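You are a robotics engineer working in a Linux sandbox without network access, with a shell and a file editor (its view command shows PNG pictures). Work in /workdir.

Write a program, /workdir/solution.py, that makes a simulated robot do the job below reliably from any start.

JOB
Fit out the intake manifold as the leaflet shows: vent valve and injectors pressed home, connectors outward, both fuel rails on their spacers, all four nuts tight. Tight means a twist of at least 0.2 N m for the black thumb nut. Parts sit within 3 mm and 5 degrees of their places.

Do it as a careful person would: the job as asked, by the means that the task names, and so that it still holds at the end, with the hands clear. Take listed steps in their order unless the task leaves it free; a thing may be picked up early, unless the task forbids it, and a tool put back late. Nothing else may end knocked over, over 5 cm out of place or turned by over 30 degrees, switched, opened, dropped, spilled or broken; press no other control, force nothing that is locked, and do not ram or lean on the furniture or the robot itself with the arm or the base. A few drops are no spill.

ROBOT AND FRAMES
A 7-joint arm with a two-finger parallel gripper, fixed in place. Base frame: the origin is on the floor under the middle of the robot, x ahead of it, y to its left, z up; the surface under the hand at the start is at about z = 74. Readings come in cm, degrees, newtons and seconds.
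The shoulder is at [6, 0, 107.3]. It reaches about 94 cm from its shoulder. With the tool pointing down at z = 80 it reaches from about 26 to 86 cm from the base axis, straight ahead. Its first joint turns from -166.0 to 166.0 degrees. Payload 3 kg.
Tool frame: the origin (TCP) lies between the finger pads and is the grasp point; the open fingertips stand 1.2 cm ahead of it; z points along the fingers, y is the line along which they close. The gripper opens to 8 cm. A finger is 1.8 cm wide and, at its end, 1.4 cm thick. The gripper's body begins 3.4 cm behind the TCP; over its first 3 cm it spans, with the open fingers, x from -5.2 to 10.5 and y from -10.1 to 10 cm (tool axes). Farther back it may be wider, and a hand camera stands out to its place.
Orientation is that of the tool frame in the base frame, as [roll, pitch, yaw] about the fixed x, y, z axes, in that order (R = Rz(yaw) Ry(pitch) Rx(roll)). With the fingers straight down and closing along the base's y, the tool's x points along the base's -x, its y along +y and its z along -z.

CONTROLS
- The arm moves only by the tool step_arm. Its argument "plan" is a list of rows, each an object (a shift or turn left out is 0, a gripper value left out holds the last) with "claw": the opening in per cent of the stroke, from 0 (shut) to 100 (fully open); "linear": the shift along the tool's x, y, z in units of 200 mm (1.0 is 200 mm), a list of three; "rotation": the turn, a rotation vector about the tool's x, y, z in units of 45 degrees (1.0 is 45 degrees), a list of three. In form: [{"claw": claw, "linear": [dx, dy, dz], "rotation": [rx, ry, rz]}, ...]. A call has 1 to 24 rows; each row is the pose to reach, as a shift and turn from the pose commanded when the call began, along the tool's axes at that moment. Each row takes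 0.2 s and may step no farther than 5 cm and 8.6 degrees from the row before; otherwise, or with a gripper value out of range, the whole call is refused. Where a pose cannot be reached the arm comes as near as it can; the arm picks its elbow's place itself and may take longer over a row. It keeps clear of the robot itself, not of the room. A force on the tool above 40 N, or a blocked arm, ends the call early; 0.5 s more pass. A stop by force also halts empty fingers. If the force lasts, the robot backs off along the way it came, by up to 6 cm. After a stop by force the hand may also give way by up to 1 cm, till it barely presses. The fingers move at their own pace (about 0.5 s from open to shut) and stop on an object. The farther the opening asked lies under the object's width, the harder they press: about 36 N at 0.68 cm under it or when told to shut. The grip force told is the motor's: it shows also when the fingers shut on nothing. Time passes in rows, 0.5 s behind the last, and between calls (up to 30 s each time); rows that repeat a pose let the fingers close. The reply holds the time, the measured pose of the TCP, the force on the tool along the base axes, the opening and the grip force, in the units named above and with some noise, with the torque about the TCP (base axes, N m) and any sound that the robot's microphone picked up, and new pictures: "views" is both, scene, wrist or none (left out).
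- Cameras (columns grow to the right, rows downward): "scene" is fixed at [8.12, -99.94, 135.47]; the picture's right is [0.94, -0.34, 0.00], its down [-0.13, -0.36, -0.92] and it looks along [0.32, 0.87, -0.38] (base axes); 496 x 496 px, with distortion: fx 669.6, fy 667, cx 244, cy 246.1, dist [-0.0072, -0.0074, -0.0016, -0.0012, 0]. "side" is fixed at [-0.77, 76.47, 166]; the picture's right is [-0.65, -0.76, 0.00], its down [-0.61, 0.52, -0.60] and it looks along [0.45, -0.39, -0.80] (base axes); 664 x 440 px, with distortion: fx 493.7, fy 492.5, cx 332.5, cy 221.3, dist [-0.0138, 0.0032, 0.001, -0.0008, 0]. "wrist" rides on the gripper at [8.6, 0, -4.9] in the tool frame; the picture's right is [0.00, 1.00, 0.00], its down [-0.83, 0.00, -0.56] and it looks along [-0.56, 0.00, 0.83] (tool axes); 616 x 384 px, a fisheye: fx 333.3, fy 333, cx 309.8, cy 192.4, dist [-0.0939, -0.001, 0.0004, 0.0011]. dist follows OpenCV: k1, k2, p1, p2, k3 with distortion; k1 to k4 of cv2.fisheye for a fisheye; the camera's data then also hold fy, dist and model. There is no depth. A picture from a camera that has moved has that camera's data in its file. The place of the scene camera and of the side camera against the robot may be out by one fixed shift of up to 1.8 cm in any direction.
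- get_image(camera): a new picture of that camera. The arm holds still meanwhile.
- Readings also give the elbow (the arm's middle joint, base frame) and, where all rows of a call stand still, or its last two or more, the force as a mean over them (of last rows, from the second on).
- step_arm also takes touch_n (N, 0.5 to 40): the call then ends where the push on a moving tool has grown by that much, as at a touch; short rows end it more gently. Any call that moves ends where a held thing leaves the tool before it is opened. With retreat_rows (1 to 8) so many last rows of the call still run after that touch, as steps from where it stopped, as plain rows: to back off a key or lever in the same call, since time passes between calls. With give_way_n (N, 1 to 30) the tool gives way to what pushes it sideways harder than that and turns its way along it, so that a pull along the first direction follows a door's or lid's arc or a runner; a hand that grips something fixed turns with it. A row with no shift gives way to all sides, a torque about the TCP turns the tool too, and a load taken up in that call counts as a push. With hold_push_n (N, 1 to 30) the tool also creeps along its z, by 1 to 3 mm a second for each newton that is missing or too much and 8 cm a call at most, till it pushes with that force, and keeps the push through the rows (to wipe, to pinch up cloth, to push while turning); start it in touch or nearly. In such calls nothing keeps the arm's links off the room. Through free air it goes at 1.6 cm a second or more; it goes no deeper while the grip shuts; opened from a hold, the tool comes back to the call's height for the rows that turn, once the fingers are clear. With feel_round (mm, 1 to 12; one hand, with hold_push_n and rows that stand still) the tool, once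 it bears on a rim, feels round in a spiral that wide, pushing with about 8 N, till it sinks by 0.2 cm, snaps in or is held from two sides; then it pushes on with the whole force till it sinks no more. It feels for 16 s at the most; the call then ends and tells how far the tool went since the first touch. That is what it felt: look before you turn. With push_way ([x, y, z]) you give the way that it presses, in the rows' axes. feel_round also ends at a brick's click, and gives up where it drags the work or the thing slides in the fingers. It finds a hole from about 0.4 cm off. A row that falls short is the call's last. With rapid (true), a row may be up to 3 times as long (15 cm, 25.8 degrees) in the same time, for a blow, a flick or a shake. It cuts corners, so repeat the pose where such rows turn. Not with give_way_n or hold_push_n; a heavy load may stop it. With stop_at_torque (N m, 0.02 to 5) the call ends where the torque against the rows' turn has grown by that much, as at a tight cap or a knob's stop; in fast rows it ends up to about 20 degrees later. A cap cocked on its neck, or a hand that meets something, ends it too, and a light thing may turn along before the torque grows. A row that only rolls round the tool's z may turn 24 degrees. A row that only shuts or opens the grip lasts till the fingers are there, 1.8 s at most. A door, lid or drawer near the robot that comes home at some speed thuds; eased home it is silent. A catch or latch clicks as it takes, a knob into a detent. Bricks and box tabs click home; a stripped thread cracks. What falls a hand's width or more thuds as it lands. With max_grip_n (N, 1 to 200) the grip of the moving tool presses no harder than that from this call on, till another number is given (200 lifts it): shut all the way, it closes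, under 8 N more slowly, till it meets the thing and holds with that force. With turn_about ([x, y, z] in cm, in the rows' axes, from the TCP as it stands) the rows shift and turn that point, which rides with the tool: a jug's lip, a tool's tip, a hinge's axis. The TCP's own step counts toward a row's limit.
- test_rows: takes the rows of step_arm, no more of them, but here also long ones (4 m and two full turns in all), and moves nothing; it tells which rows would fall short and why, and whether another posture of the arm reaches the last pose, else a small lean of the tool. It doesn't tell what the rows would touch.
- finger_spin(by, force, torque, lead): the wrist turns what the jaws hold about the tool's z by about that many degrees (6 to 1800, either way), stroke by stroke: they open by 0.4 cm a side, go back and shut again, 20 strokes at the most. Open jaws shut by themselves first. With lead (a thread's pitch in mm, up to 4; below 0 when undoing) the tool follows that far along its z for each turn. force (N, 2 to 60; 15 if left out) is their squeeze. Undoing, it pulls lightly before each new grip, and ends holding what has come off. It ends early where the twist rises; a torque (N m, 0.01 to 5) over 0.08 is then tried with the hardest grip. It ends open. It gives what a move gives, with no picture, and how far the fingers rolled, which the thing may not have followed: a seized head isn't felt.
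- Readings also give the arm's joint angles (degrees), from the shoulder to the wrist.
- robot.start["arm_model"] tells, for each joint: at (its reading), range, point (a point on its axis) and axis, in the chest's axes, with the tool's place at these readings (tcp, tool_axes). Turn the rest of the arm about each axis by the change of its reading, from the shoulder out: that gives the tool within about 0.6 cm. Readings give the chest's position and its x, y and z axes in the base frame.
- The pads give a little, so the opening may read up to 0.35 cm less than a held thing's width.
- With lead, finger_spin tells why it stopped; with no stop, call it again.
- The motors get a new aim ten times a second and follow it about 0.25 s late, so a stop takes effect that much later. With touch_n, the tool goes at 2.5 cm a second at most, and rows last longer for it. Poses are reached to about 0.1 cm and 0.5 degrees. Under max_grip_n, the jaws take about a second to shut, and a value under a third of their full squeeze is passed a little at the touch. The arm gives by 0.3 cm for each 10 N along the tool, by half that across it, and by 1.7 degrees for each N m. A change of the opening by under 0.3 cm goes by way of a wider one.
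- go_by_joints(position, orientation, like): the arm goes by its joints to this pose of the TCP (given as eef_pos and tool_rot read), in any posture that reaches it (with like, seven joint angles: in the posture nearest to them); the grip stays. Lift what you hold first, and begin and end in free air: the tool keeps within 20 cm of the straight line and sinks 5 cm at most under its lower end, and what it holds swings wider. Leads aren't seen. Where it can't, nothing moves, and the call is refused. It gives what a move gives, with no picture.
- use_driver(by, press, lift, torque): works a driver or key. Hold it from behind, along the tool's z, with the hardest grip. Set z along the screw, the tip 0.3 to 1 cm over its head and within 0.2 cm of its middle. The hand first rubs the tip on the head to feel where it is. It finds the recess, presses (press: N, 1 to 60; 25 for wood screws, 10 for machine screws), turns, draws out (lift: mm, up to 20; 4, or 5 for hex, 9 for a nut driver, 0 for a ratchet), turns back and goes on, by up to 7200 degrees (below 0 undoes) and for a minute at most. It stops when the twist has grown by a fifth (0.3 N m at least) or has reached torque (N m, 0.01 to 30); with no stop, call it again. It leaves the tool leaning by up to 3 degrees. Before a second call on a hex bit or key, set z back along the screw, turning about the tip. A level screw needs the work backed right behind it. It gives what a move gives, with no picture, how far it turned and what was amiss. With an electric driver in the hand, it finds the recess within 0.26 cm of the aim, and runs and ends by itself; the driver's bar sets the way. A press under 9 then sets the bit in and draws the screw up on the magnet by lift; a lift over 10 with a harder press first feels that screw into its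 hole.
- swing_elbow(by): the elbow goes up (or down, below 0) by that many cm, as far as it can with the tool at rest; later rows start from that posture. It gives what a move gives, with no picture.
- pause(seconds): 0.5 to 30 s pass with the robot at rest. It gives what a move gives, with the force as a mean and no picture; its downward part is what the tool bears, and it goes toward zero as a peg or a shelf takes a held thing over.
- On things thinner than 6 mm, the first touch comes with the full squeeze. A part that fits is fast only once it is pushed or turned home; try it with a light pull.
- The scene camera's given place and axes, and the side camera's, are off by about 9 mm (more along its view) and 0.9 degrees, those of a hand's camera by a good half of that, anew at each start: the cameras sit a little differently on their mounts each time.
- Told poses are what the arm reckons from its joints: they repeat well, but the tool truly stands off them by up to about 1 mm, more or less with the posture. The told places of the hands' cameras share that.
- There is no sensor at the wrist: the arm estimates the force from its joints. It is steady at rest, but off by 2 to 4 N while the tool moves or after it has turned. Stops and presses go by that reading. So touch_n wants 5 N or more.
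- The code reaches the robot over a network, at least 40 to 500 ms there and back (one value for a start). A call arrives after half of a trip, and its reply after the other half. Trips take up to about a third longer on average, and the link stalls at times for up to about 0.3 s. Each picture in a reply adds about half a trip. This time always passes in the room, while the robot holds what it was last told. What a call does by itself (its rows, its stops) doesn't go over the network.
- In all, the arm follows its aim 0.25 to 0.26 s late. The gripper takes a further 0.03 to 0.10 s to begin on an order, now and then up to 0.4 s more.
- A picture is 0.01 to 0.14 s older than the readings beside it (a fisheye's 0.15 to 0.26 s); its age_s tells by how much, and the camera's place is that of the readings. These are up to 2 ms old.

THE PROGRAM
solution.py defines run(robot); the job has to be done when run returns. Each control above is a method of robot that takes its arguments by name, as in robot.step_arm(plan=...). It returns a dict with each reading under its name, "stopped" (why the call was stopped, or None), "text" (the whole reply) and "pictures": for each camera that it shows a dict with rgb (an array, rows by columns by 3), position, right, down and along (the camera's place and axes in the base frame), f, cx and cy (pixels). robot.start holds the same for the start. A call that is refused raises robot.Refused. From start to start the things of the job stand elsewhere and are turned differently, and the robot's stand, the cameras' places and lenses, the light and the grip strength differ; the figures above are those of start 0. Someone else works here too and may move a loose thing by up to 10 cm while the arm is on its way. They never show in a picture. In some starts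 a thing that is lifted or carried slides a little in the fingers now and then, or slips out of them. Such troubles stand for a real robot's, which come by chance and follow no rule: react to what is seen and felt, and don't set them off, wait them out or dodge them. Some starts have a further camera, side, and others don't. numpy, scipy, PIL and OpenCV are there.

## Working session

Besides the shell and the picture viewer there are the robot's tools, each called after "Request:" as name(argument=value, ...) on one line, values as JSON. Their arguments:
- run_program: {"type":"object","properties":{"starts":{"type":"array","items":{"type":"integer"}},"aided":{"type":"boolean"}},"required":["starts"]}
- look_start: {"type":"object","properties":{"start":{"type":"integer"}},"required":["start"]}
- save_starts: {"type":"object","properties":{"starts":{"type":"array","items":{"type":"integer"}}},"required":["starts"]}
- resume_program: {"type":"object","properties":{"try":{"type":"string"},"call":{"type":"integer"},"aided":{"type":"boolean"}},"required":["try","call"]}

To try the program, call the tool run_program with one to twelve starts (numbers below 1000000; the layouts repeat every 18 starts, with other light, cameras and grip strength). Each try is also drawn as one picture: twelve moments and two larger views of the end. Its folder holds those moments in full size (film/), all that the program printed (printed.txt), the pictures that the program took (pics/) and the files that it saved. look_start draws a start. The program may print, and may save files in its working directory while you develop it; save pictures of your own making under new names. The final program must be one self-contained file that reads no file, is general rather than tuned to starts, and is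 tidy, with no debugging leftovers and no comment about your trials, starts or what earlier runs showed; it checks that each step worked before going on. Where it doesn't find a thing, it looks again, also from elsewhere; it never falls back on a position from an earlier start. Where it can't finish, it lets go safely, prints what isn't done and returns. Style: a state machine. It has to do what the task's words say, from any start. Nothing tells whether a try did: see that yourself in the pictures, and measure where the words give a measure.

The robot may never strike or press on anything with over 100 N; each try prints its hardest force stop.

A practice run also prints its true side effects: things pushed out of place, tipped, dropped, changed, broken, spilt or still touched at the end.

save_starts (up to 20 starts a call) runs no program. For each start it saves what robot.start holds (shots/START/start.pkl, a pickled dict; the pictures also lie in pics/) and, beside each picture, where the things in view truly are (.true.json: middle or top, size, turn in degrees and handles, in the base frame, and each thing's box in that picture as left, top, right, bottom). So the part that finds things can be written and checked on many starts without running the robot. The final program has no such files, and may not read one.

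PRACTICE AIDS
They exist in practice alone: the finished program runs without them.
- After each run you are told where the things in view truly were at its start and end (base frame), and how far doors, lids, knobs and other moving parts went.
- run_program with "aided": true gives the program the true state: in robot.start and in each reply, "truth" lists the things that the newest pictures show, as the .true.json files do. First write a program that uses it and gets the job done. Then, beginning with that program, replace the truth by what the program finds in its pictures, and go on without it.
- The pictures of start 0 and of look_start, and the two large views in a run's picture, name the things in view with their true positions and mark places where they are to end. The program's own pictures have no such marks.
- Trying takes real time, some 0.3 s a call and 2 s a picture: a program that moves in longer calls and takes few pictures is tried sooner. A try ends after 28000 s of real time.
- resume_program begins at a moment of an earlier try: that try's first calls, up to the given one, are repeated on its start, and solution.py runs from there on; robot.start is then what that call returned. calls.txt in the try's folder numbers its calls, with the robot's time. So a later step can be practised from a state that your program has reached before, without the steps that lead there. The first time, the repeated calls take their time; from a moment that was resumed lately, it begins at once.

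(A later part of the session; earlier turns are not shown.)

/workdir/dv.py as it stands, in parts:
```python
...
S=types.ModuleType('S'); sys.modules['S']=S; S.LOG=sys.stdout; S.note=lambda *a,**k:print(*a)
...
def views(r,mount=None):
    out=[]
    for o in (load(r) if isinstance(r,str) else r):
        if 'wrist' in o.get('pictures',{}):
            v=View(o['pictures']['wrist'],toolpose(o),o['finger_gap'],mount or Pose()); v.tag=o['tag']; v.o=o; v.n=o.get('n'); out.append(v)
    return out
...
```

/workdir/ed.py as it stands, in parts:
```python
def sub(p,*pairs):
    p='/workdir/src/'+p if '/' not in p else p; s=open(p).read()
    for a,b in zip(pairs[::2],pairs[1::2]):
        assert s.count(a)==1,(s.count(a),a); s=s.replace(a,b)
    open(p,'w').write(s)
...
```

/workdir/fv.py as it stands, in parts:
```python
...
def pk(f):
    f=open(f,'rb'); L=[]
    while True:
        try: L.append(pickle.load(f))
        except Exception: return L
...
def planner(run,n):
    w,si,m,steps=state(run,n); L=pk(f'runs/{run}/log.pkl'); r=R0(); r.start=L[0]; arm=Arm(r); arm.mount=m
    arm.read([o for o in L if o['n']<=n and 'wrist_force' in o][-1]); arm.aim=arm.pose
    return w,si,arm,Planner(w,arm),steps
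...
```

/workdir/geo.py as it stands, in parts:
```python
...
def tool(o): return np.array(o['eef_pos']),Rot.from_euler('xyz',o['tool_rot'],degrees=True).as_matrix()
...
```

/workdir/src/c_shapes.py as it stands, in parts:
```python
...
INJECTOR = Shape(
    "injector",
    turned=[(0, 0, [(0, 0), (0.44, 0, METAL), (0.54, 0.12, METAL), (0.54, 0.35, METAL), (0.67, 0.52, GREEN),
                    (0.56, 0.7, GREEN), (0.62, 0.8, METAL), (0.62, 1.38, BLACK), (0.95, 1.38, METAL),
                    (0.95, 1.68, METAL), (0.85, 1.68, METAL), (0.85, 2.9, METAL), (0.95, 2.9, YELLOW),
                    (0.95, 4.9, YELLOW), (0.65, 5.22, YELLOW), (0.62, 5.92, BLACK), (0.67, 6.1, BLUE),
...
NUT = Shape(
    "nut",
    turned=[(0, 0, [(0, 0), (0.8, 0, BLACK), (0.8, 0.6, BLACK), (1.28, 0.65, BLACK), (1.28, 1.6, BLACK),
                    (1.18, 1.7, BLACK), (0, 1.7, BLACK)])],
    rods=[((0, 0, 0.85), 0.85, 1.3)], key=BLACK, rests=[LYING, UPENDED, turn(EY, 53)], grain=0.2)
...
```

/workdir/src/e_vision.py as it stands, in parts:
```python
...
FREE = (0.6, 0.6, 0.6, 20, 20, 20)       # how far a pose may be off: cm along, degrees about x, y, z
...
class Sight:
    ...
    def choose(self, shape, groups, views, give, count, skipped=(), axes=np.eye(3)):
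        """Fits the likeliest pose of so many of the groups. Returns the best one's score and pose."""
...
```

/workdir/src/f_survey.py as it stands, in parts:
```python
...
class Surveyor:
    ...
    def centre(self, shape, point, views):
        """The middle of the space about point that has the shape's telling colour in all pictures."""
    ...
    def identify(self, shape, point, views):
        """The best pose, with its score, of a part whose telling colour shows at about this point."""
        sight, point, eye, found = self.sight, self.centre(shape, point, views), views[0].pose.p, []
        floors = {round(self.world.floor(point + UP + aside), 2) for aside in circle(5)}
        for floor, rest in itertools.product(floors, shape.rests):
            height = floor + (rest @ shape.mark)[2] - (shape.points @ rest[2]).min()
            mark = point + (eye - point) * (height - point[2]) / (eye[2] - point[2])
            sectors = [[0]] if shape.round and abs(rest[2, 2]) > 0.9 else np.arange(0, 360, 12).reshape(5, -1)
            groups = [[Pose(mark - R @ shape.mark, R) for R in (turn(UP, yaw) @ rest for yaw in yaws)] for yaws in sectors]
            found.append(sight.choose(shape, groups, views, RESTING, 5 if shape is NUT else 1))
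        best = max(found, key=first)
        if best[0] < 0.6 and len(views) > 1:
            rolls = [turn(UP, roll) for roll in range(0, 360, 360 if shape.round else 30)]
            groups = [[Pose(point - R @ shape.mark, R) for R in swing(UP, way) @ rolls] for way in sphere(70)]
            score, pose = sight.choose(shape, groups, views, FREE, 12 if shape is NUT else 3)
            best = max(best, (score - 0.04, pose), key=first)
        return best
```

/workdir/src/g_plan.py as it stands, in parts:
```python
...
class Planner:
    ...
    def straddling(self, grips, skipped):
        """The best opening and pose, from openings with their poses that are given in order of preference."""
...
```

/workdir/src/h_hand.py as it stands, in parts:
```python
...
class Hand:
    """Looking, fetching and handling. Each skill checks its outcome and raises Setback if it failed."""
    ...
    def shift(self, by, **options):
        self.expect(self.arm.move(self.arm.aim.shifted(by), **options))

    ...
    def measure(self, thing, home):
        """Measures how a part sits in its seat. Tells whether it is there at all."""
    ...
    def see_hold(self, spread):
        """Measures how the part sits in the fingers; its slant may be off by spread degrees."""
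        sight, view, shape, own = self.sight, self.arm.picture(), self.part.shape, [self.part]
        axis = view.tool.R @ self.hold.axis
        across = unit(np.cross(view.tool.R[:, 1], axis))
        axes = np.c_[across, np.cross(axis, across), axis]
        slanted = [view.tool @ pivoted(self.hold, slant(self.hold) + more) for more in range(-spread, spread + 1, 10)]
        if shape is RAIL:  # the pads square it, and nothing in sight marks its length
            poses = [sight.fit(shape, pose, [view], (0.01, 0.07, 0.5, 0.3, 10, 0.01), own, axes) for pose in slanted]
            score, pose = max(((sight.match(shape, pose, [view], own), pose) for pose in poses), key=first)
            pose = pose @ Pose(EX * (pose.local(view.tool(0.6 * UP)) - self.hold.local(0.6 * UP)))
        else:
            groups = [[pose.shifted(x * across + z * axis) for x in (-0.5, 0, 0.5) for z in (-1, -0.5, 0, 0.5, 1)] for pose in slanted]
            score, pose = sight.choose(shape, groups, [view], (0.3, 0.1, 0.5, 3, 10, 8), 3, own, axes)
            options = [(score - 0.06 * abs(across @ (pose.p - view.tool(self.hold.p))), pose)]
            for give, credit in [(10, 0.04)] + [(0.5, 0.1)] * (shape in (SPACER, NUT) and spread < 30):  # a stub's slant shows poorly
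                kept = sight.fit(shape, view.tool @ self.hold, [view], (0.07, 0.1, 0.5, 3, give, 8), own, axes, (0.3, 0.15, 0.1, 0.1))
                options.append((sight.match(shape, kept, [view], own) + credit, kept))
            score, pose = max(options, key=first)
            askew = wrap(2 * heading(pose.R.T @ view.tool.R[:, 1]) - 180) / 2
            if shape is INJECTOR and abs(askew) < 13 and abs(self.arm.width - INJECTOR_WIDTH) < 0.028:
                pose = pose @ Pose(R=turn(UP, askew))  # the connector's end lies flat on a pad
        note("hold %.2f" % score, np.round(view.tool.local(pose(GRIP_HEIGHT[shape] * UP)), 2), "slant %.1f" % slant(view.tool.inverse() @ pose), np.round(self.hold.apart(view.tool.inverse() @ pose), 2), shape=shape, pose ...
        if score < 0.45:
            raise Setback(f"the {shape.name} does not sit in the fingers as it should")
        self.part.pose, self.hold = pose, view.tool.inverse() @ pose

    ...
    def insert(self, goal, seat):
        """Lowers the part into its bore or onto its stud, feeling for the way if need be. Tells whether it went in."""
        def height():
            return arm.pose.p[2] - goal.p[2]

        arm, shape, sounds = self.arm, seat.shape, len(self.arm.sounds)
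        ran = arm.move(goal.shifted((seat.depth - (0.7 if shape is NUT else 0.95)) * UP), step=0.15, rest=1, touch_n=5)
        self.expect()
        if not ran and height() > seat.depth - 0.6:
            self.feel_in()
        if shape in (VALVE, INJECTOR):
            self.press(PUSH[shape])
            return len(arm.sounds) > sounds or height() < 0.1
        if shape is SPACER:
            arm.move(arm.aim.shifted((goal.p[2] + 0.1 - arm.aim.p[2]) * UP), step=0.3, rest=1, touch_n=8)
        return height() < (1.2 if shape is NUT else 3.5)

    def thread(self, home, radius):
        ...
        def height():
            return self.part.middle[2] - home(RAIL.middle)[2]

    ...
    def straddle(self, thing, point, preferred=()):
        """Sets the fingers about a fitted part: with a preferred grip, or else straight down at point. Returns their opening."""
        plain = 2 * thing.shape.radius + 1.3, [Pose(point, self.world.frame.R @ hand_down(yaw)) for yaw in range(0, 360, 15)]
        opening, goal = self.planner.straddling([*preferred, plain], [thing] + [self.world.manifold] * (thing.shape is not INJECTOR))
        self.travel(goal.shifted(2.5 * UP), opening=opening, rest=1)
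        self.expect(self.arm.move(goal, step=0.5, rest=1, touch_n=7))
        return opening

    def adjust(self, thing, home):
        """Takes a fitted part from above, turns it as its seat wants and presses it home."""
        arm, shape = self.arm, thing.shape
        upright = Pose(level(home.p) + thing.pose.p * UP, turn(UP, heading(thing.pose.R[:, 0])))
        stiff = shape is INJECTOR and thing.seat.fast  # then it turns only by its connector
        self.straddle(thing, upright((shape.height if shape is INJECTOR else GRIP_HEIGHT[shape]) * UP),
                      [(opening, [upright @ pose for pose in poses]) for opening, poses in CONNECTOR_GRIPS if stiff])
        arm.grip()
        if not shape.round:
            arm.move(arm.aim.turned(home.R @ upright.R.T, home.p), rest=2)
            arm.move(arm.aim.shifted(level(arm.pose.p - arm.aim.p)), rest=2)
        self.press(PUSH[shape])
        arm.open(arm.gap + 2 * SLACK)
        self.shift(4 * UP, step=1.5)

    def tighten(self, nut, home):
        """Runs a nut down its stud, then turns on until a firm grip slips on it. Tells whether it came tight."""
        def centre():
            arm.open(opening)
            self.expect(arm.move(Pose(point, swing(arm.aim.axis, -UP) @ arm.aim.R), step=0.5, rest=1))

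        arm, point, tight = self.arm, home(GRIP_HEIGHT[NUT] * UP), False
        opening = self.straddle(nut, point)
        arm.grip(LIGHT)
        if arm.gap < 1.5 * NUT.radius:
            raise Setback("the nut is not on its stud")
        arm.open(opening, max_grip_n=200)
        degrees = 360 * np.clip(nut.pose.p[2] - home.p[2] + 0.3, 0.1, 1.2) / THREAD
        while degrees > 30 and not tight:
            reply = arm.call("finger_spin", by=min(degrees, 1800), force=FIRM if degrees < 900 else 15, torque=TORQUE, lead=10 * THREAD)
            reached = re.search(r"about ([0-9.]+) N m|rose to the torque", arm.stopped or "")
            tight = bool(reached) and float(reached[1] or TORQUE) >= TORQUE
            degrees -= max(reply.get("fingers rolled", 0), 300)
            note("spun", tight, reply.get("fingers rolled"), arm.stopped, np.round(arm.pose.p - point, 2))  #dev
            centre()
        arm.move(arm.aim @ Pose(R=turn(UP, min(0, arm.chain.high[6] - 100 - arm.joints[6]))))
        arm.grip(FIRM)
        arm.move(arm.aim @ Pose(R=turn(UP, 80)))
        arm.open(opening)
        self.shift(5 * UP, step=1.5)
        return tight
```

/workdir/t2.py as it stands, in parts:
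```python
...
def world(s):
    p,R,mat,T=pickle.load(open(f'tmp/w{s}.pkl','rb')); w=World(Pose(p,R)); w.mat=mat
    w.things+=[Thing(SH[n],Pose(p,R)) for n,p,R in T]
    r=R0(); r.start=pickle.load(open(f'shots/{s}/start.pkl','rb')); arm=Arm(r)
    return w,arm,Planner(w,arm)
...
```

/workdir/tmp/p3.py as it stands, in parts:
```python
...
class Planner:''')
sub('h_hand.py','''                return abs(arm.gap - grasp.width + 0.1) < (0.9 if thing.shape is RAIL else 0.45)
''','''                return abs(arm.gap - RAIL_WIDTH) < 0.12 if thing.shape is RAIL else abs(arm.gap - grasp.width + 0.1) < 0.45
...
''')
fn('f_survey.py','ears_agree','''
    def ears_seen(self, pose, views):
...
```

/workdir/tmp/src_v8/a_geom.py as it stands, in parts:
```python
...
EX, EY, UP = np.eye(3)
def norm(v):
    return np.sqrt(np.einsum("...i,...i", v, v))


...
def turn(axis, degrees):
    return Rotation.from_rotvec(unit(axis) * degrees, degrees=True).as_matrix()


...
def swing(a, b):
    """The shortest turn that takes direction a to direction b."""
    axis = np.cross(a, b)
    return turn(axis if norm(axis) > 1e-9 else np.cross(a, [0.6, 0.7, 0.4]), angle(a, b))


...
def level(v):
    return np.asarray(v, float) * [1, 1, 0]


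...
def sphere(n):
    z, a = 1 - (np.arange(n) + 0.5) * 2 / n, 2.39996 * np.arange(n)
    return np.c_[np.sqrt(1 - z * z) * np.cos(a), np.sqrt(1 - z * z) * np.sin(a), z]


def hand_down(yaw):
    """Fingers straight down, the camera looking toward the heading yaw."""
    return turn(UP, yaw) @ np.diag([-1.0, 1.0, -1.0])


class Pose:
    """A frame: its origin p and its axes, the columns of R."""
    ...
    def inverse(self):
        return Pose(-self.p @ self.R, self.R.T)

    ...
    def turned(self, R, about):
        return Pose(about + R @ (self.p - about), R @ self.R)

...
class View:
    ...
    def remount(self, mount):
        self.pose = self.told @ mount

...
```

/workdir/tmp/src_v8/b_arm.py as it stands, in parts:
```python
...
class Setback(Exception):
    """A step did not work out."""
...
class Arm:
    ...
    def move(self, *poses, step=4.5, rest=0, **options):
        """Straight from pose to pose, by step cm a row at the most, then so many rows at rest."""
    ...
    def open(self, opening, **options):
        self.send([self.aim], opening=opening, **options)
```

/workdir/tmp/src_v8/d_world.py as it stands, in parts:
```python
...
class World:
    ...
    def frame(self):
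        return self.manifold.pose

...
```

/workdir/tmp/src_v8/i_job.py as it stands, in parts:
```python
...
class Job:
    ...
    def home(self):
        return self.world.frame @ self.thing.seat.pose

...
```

```bash
cd /workdir && python3 - <<'EOF'
from ed import *
sub('h_hand.py','''            score, pose = max(options, key=first)
            askew =''','''            if shape is NUT:  # it may have been taken up lying otherwise than it seemed to
                options.append(self.surveyor.tumble(shape, view.tool(self.hold(shape.mark)), [view], 0.03, own))
            score, pose = max(options, key=first)
            askew =''',
'''        return height() < (1.2 if shape is NUT else 3.5)
''','''            return height() < 3.5
        return height() < 1.2 and norm(level(arm.pose.p - goal.p)) < 0.35
''',
'''        def centre():
            arm.open(opening)
''','''        def centre():
            if arm.gap < 1.5 * NUT.radius:
                raise Setback("the nut is not on its stud")
            arm.open(opening, max_grip_n=200)
''',
'''        if arm.gap < 1.5 * NUT.radius:
            raise Setback("the nut is not on its stud")
        arm.open(opening, max_grip_n=200)
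        degrees =''','''        centre()
        degrees =''',
'''        """Sets the fingers about a fitted part: with a preferred grip, or else straight down at point. Returns their opening."""
        plain = 2 * thing.shape.radius + 1.3, [Pose(point, self.world.frame.R @ hand_down(yaw)) for yaw in range(0, 360, 15)]
        opening, goal = self.planner.straddling([*preferred, plain], [thing] + [self.world.manifold] * (thing.shape is not INJECTOR))
''','''        """Sets the fingers about a fitted part: with a preferred grip, or else from above at point. Returns their opening."""
        plain = [(2 * thing.shape.radius + 1.3, [Pose(point, self.world.frame.R @ hand_down(yaw) @ turn(EY, pitch))
                                                 for yaw in range(0, 360, 15) for pitch in {-lean, lean}])
                 for lean in ((0,) if thing.shape is NUT else (0, 20, 35))]
        opening, goal = self.planner.straddling([*preferred, *plain], [thing] + [self.world.manifold] * (thing.shape is not INJECTOR))
''',
'''        stiff = shape is INJECTOR and thing.seat.fast  # then it turns only by its connector
''','''        stiff = shape is INJECTOR and thing.seat.fast  # then it turns only by its connector, or once it is eased out
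''',
'''        if not shape.round:
            arm.move(arm.aim.turned(''','''        if stiff and arm.pose.p[2] > home.p[2] + shape.height - 1:
            self.shift(0.6 * UP, step=0.15, rest=1)
        if not shape.round:
            arm.move(arm.aim.turned(''')
sub('f_survey.py','''        best = max(found, key=first)
        if best[0] < 0.6 and len(views) > 1:
            rolls = [turn(UP, roll) for roll in range(0, 360, 360 if shape.round else 30)]
            groups = [[Pose(point - R @ shape.mark, R) for R in swing(UP, way) @ rolls] for way in sphere(70)]
            score, pose = sight.choose(shape, groups, views, FREE, 12 if shape is NUT else 3)
            best = max(best, (score - 0.04, pose), key=first)
        return best
''','''        if max(found, key=first)[0] < 0.6 and len(views) > 1:
            found.append(self.tumble(shape, point, views, -0.04))
        return max(found, key=first)

    def tumble(self, shape, point, views, credit, skipped=()):
        """The same for a part that may be turned any way, with some credit added to the score."""
        rolls = [turn(UP, roll) for roll in range(0, 360, 360 if shape.round else 30)]
        groups = [[Pose(point - R @ shape.mark, R) for R in swing(UP, way) @ rolls] for way in sphere(70)]
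        score, pose = self.sight.choose(shape, groups, views, FREE, 12 if shape is NUT else 3, skipped)
        return score + credit, pose
''')
EOF
./build.sh dev "STOP=lambda job:job.tries[State.RECOVER]>8 or job.tries[State.SURVEY]>2 or job.tries[State.PICK]>10"; python3 ls.py 034_start167 316:345 v | cut -c1-150 | grep -v "^  #"; python3 fv.py 034_start167 :spacer 316:345 300 4; head -30 sv.py
```

```text
2361 solution.py

== RIGHT spacer t=820
hold .87 [-1.08 .03 -.37] slant 23.9 [.11 4.21] at [21.3 . 10.3] t24 TRUE [.54 -.04 -.46] t170 y56.0/-45
== FIT spacer t=838
placing c0.5 [11.18 -7.8 9.] [11.9 -8.2 10.6] h149 p-23 r-1
hold .93 [-1.07 -.01 -.33] slant 23.9 [.04 1.09] at [11.1 -7.8 16.6] t1 TRUE [.5 -.05 -.46] t166 y26.0/-75
line up [.08 -.05 -.01] [.08 1.09]
line err [-.05 -. -.06] [-.37 -.19 .01]
felt
home False [-.15 .47 4.12]
placing c0.5 [11.18 -7.8 9.] [11.6 -8.5 10.7] h119 p-23 r-2
hold .91 [-1.07 .02 -.32] slant 23.9 [.03 .34] at [11.2 -7.8 16.7] t1 TRUE [.47 -.12 -.46] t166 y-4.0/-105
line up [-.01 -. -.01] [.03 .34]
line err [-.01 -.03 .03] [.16 -.19 .29]
felt
home False [.1 .42 4.18]
placing c0.5 [11.18 -7.8 9.] [11.2 -8.6 10.7] h89 p-23 r-1
hold .91 [-1.07 .04 -.31] slant 23.9 [.01 .36] at [11.1 -7.8 16.7] t0 TRUE [.46 -.08 -.49] t165 y-34.0/-135
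line up [-.06 .04 -.01] [.07 .36]
line err [.02 .04 -.02] [.18 .02 .21]
felt
home False [.28 .27 4.24]
== MOVE_ASIDE spacer t=889
from dv import *
# sv.py run tags crop(x0,y0,x1,y1) cols scale
V=views(sys.argv[1]); tags=sys.argv[2].split(','); x0,y0,x1,y1=map(int,sys.argv[3].split(',')); k=float(sys.argv[5])
save(mont([label(cv2.resize(bgr(v.rgb[y0:y1,x0:x1],0.75),None,fx=k,fy=k,interpolation=cv2.INTER_CUBIC),'%s %s'%(v.n,v.tag)) for v in V if (tags==['all'] and v.tag!='start') or v.tag in tags or str(v.n) in tags],int(sys.argv[4])))
```

View /workdir/v/a.png

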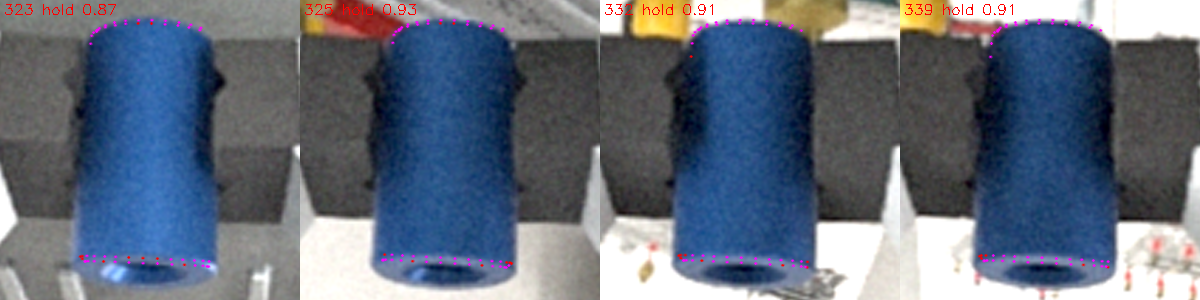

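```bash
cd /workdir && cat > t21.py <<'EOF'
from fv import *
import S
S.note=lambda *a,**k:print('   ',*a)
for run in sys.argv[1:]:
    V=views(run)
    for n,k,nm,p,R in pk(f'runs/{run}/fits.pkl'):
        if nm!='nut' or not k.startswith(('hold','check')): continue
        w,si,arm,pl,steps=planner(run,n); pose=Pose(p,R); h=Hand(arm,si)
        vs=[v for v in V if v.n<=n][-2:]
        for v in vs: v.remount(arm.mount)
        t=min((t for t in w.things if t.shape is NUT),key=lambda t:norm(t.middle-pose.p)); t.pose=pose
        print(run[-3:],n,k,end='')
        if k.startswith('hold'):
            arm.view=vs[-1]; h.part=t; h.hold=vs[-1].tool.inverse()@pose
            try: h.see_hold(20)
            except Setback as e: print(e)
        else:
            it=iter(vs); h.look=lambda *a:next(it)
            h.measure(t,min((w.frame@s.pose for s in steps[-1]),key=lambda o:norm(o.p-pose.p)))
EOF
(python3 t21.py 034_start165 034_start167 > tmp/a.txt & python3 t21.py 033_start152 034_start168 > tmp/b.txt; wait; cat tmp/a.txt tmp/b.txt)
```

```text
165 477 hold 0.91    hold 0.91 [0.11 0.01 0.38] slant 10.0 [0.01 0.16]
165 502 check 0.71    check 0.71 [-0.02  0.03 -0.16] [ 0.2  0.  -0.3]
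165 511 hold 0.86    hold 0.86 [0.08 0.05 0.49] slant 19.5 [0.02 0.17]
165 537 check 0.73    check 0.73 [-0.   -0.04 -0.14] [-0.3  0.8  0.1]
165 546 hold 0.89    hold 0.89 [-0.03  0.04 -0.06] slant -0.6 [0.01 0.22]
165 571 check 0.71    check 0.71 [-0.03  0.03 -0.11] [-0.1 -0.5 -0. ]
165 591 hold 0.77    hold 0.74 [0.28 0.53 0.12] slant -20.8 [ 0.86 56.73]
165 623 check 0.07    check 0.07 [-0.05 -0.08  0.63] [-0.2  0.1  0. ]
165 646 check 0.12    check 0.11 [-0.03 -0.44  1.05] [ 1.8 -1.2 -9. ]
165 663 check 0.09    check 0.09 [-0.29 -0.    0.76] [-0.3 -3.2  7.1]
167 536 hold 0.91    hold 0.92 [0.02 0.02 0.08] slant -0.1 [0.01 0.17]
167 560 check 0.61    check 0.61 [-0.02  0.11 -0.2 ] [ 0.2 -0.   0.1]
167 568 hold 0.91    hold 0.91 [-0.01  0.06  0.02] slant -0.2 [0.01 0.15]
167 593 check 0.66    check 0.66 [ 0.02 -0.09 -0.18] [-0.1 -0.1  0.1]
167 602 hold 0.92    hold 0.87 [0.15 0.03 0.33] slant 30.5 [0.04 0.12]
167 627 check 0.66    check 0.66 [-0.03  0.02 -0.16] [-0.4  0.2  0.1]
167 652 hold 0.81    hold 0.81 [0.47 0.03 0.16] slant -59.7 [0.05 0.02]
167 677 check 0.67    check 0.67 [ 0.03 -0.08 -0.21] [ 0.1 -0.3 -0.1]
167 679 check 0.67    check 0.67 [ 0.01 -0.03 -0.16] [ 0.1 -0.2 -0.2]
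167 694 check 0.68    check 0.68 [ 0.   -0.09 -0.21] [ 0.3 -0.2  0. ]
167 696 check 0.67    check 0.67 [-0.02  0.02 -0.16] [-0.3 -0.   0.1]
167 710 check 0.64    check 0.64 [-0.04  0.02 -0.2 ] [-0.5 -0.4  0.1]
167 712 check 0.64    check 0.64 [-0.05  0.09 -0.18] [-0.1  0.  -0.1]
167 727 check 0.62    check 0.62 [-0.05  0.11 -0.21] [  1.4   0.7 -14.5]
167 729 check 0.71    check 0.71 [ 0.02 -0.08 -0.17] [ 0.1 -0.1  0.3]
167 744 check 0.69    check 0.69 [ 0.03 -0.09 -0.18] [ 0.  -0.4  0.1]
152 631 check 0.06    check 0.05 [-0.4  -0.45 -0.47] [  2.9   3.7 -10.9]
152 655 hold 0.73    hold 0.71 [-1.01  0.27  0.78] slant -2.5 [ 1.12 20.26]
152 681 check 0.03    check 0.03 [-0.03  0.06 -0.11] [-0. -0.  0.]
152 693 hold 0.86    hold 0.93 [-0.58  0.05  0.  ] slant 14.4 [0.03 0.06]
152 694 hold 0.91    hold 0.91 [-0.57  0.05  0.01] slant 14.3 [0.01 0.14]
152 717 check 0.75    check 0.75 [ 0.04 -0.04 -0.11] [-0.2  0.4  0. ]
152 727 hold 0.88    hold 0.82 [0.05 0.06 0.03] slant 30.3 [0.01 0.05]
152 750 check 0.74    check 0.74 [ 0.02 -0.03 -0.13] [0.  0.7 0. ]
152 758 hold 0.88    hold 0.89 [-0.08  0.06  0.11] slant 0.1 [0.02 0.09]
152 780 check 0.70    check 0.70 [-0.03  0.08 -0.19] [ 0.4  0.5 -0.1]
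152 829 hold 0.90    hold 0.90 [0.03 0.06 0.07] slant -0.1 [0.01 0.16]
152 852 check 0.73    check 0.73 [-0.05  0.02 -0.13] [-0.1  0.1  0.2]
152 854 check 0.72    check 0.72 [-0.04  0.01 -0.1 ] [-0.1 -0.7 -0.1]
152 866 check 0.72    check 0.72 [-0.05  0.01 -0.12] [0.  0.4 0.1]
152 868 check 0.75    check 0.75 [ 0.04 -0.05 -0.13] [-0.   0.6  0. ]
152 881 check 0.75    check 0.75 [ 0.04 -0.03 -0.14] [-0.   0.5  0. ]
152 883 check 0.74    check 0.74 [ 0.01 -0.03 -0.14] [ 0.1  0.7 -0.1]
152 895 check 0.72    check 0.72 [ 0.02 -0.05 -0.12] [ 0.1  0.5 -0.1]
152 897 check 0.72    check 0.72 [-0.03  0.07 -0.19] [ 0.1 -0.1  0. ]
152 910 check 0.72    check 0.72 [-0.04  0.07 -0.15] [0.4 0.  0. ]
168 575 hold 0.80    hold 0.82 [ 0.25  0.04 -0.11] slant -50.4 [0.2  0.38]
168 586 check 0.78    check 0.78 [0.02 0.03 0.4 ] [ 0.3 -0.  -0.1]
168 611 check 0.77    check 0.77 [ 0.01 -0.02 -0.19] [-0.3 -0.3 -0.1]
168 620 hold 0.93    hold 0.93 [-0.02  0.07 -0.08] slant 0.1 [0.02 0.23]
168 645 check 0.73    check 0.73 [ 0.03  0.01 -0.12] [-0.2 -0.9  0.1]
168 654 hold 0.96    hold 0.96 [0.01 0.03 0.04] slant -20.2 [0.01 0.15]
168 680 check 0.75    check 0.75 [-0.03 -0.01 -0.17] [ 0.  -0.2  0.1]
168 690 hold 0.93    hold 0.92 [ 0.07  0.07 -0.1 ] slant -9.8 [0.01 0.15]
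168 715 check 0.74    check 0.74 [ 0.06  0.03 -0.13] [ 0.1 -0.6 -0.1]
168 717 check 0.73    check 0.73 [ 0.05  0.03 -0.15] [ 0.2 -0.4 -0.1]
168 732 check 0.74    check 0.74 [ 0.03  0.02 -0.09] [ 0.1 -0.4 -0.2]
168 734 check 0.74    check 0.74 [-0.   -0.04 -0.18] [-0.2 -0.1  0.1]
168 749 check 0.76    check 0.76 [-0.01 -0.03 -0.19] [ 0.6 -0.1  0.1]
168 753 check 0.75    check 0.75 [ 0.02 -0.02 -0.18] [-0.1 -0.3  0.1]
168 769 check 0.79    check 0.79 [ 0.02 -0.   -0.2 ] [-0.1 -0.4  0.1]
168 771 check 0.73    check 0.73 [ 0.02  0.02 -0.14] [-0.3  0.1  0.1]
168 785 check 0.74    check 0.74 [ 0.01  0.01 -0.11] [ 0.3 -0.3  0.1]
```

```bash
cd /workdir && ls && ls runs | tail -10 && wc -l src/*.py solution.py && tail -5 solution.py
```

```text
MUJOCO_LOG.TXT
P0.npy
P1.npy
__pycache__
an.py
build.sh
c1.py
c2.py
c3.py
c4.py
cal0.npy
cals.pkl
cals2.pkl
dr.py
dv.py
ed.py
ex
fs.py
fv.py
fv2.py
g1.py
g10.py
g11.py
g12.py
g13.py
g14.py
g15.py
g16.py
g17.py
g18.py
g19.py
g2.py
g20.py
g21.py
g22.py
g23.py
g24.py
g25.py
g26.py
g27.py
g3.py
g34.py
g35.py
g36.py
g37.py
g38.py
g4.py
g5.py
g6.py
g7.py
g8.py
g9.py
geo.py
h1.py
h2.py
h3.py
h4.py
h5.py
h6.py
jq.py
k1.py
k2.py
lg.sh
ls.py
md.py
md2.py
md3.py
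mkh.py
mont.py
pics
pr.py
pv.py
runs
sh.py
shots
shp.py
solution.py
src
st.py
st2.py
st3.py
start0
sv.py
t1.py
t10.py
t11.py
t12.py
t13.py
t14.py
t15.py
t2.py
t20.py
t21.py
t3.py
t4.py
t5.py
t6.py
t7.py
t8.py
t9.py
tb.py
tj.py
tmp
tr.py
v
033_start151
033_start152
034_start155
034_start157
034_start158
034_start162
034_start165
034_start166
034_start167
034_start168
   202 src/a_geom.py
   164 src/b_arm.py
   203 src/c_shapes.py
   153 src/d_world.py
   182 src/e_vision.py
   296 src/f_survey.py
   469 src/g_plan.py
   338 src/h_hand.py
   265 src/i_job.py
  2361 solution.py
  4633 total
    if 'STOP' in globals():
        ch=job.choose; job.choose=lambda:State.LEAVE if STOP(job) else ch()
    try: job.run()
    except Exception: print(traceback.format_exc(),file=LOG); print(traceback.format_exc()[-600:])
STOP=lambda job:job.tries[State.RECOVER]>8 or job.tries[State.SURVEY]>2 or job.tries[State.PICK]>10
```

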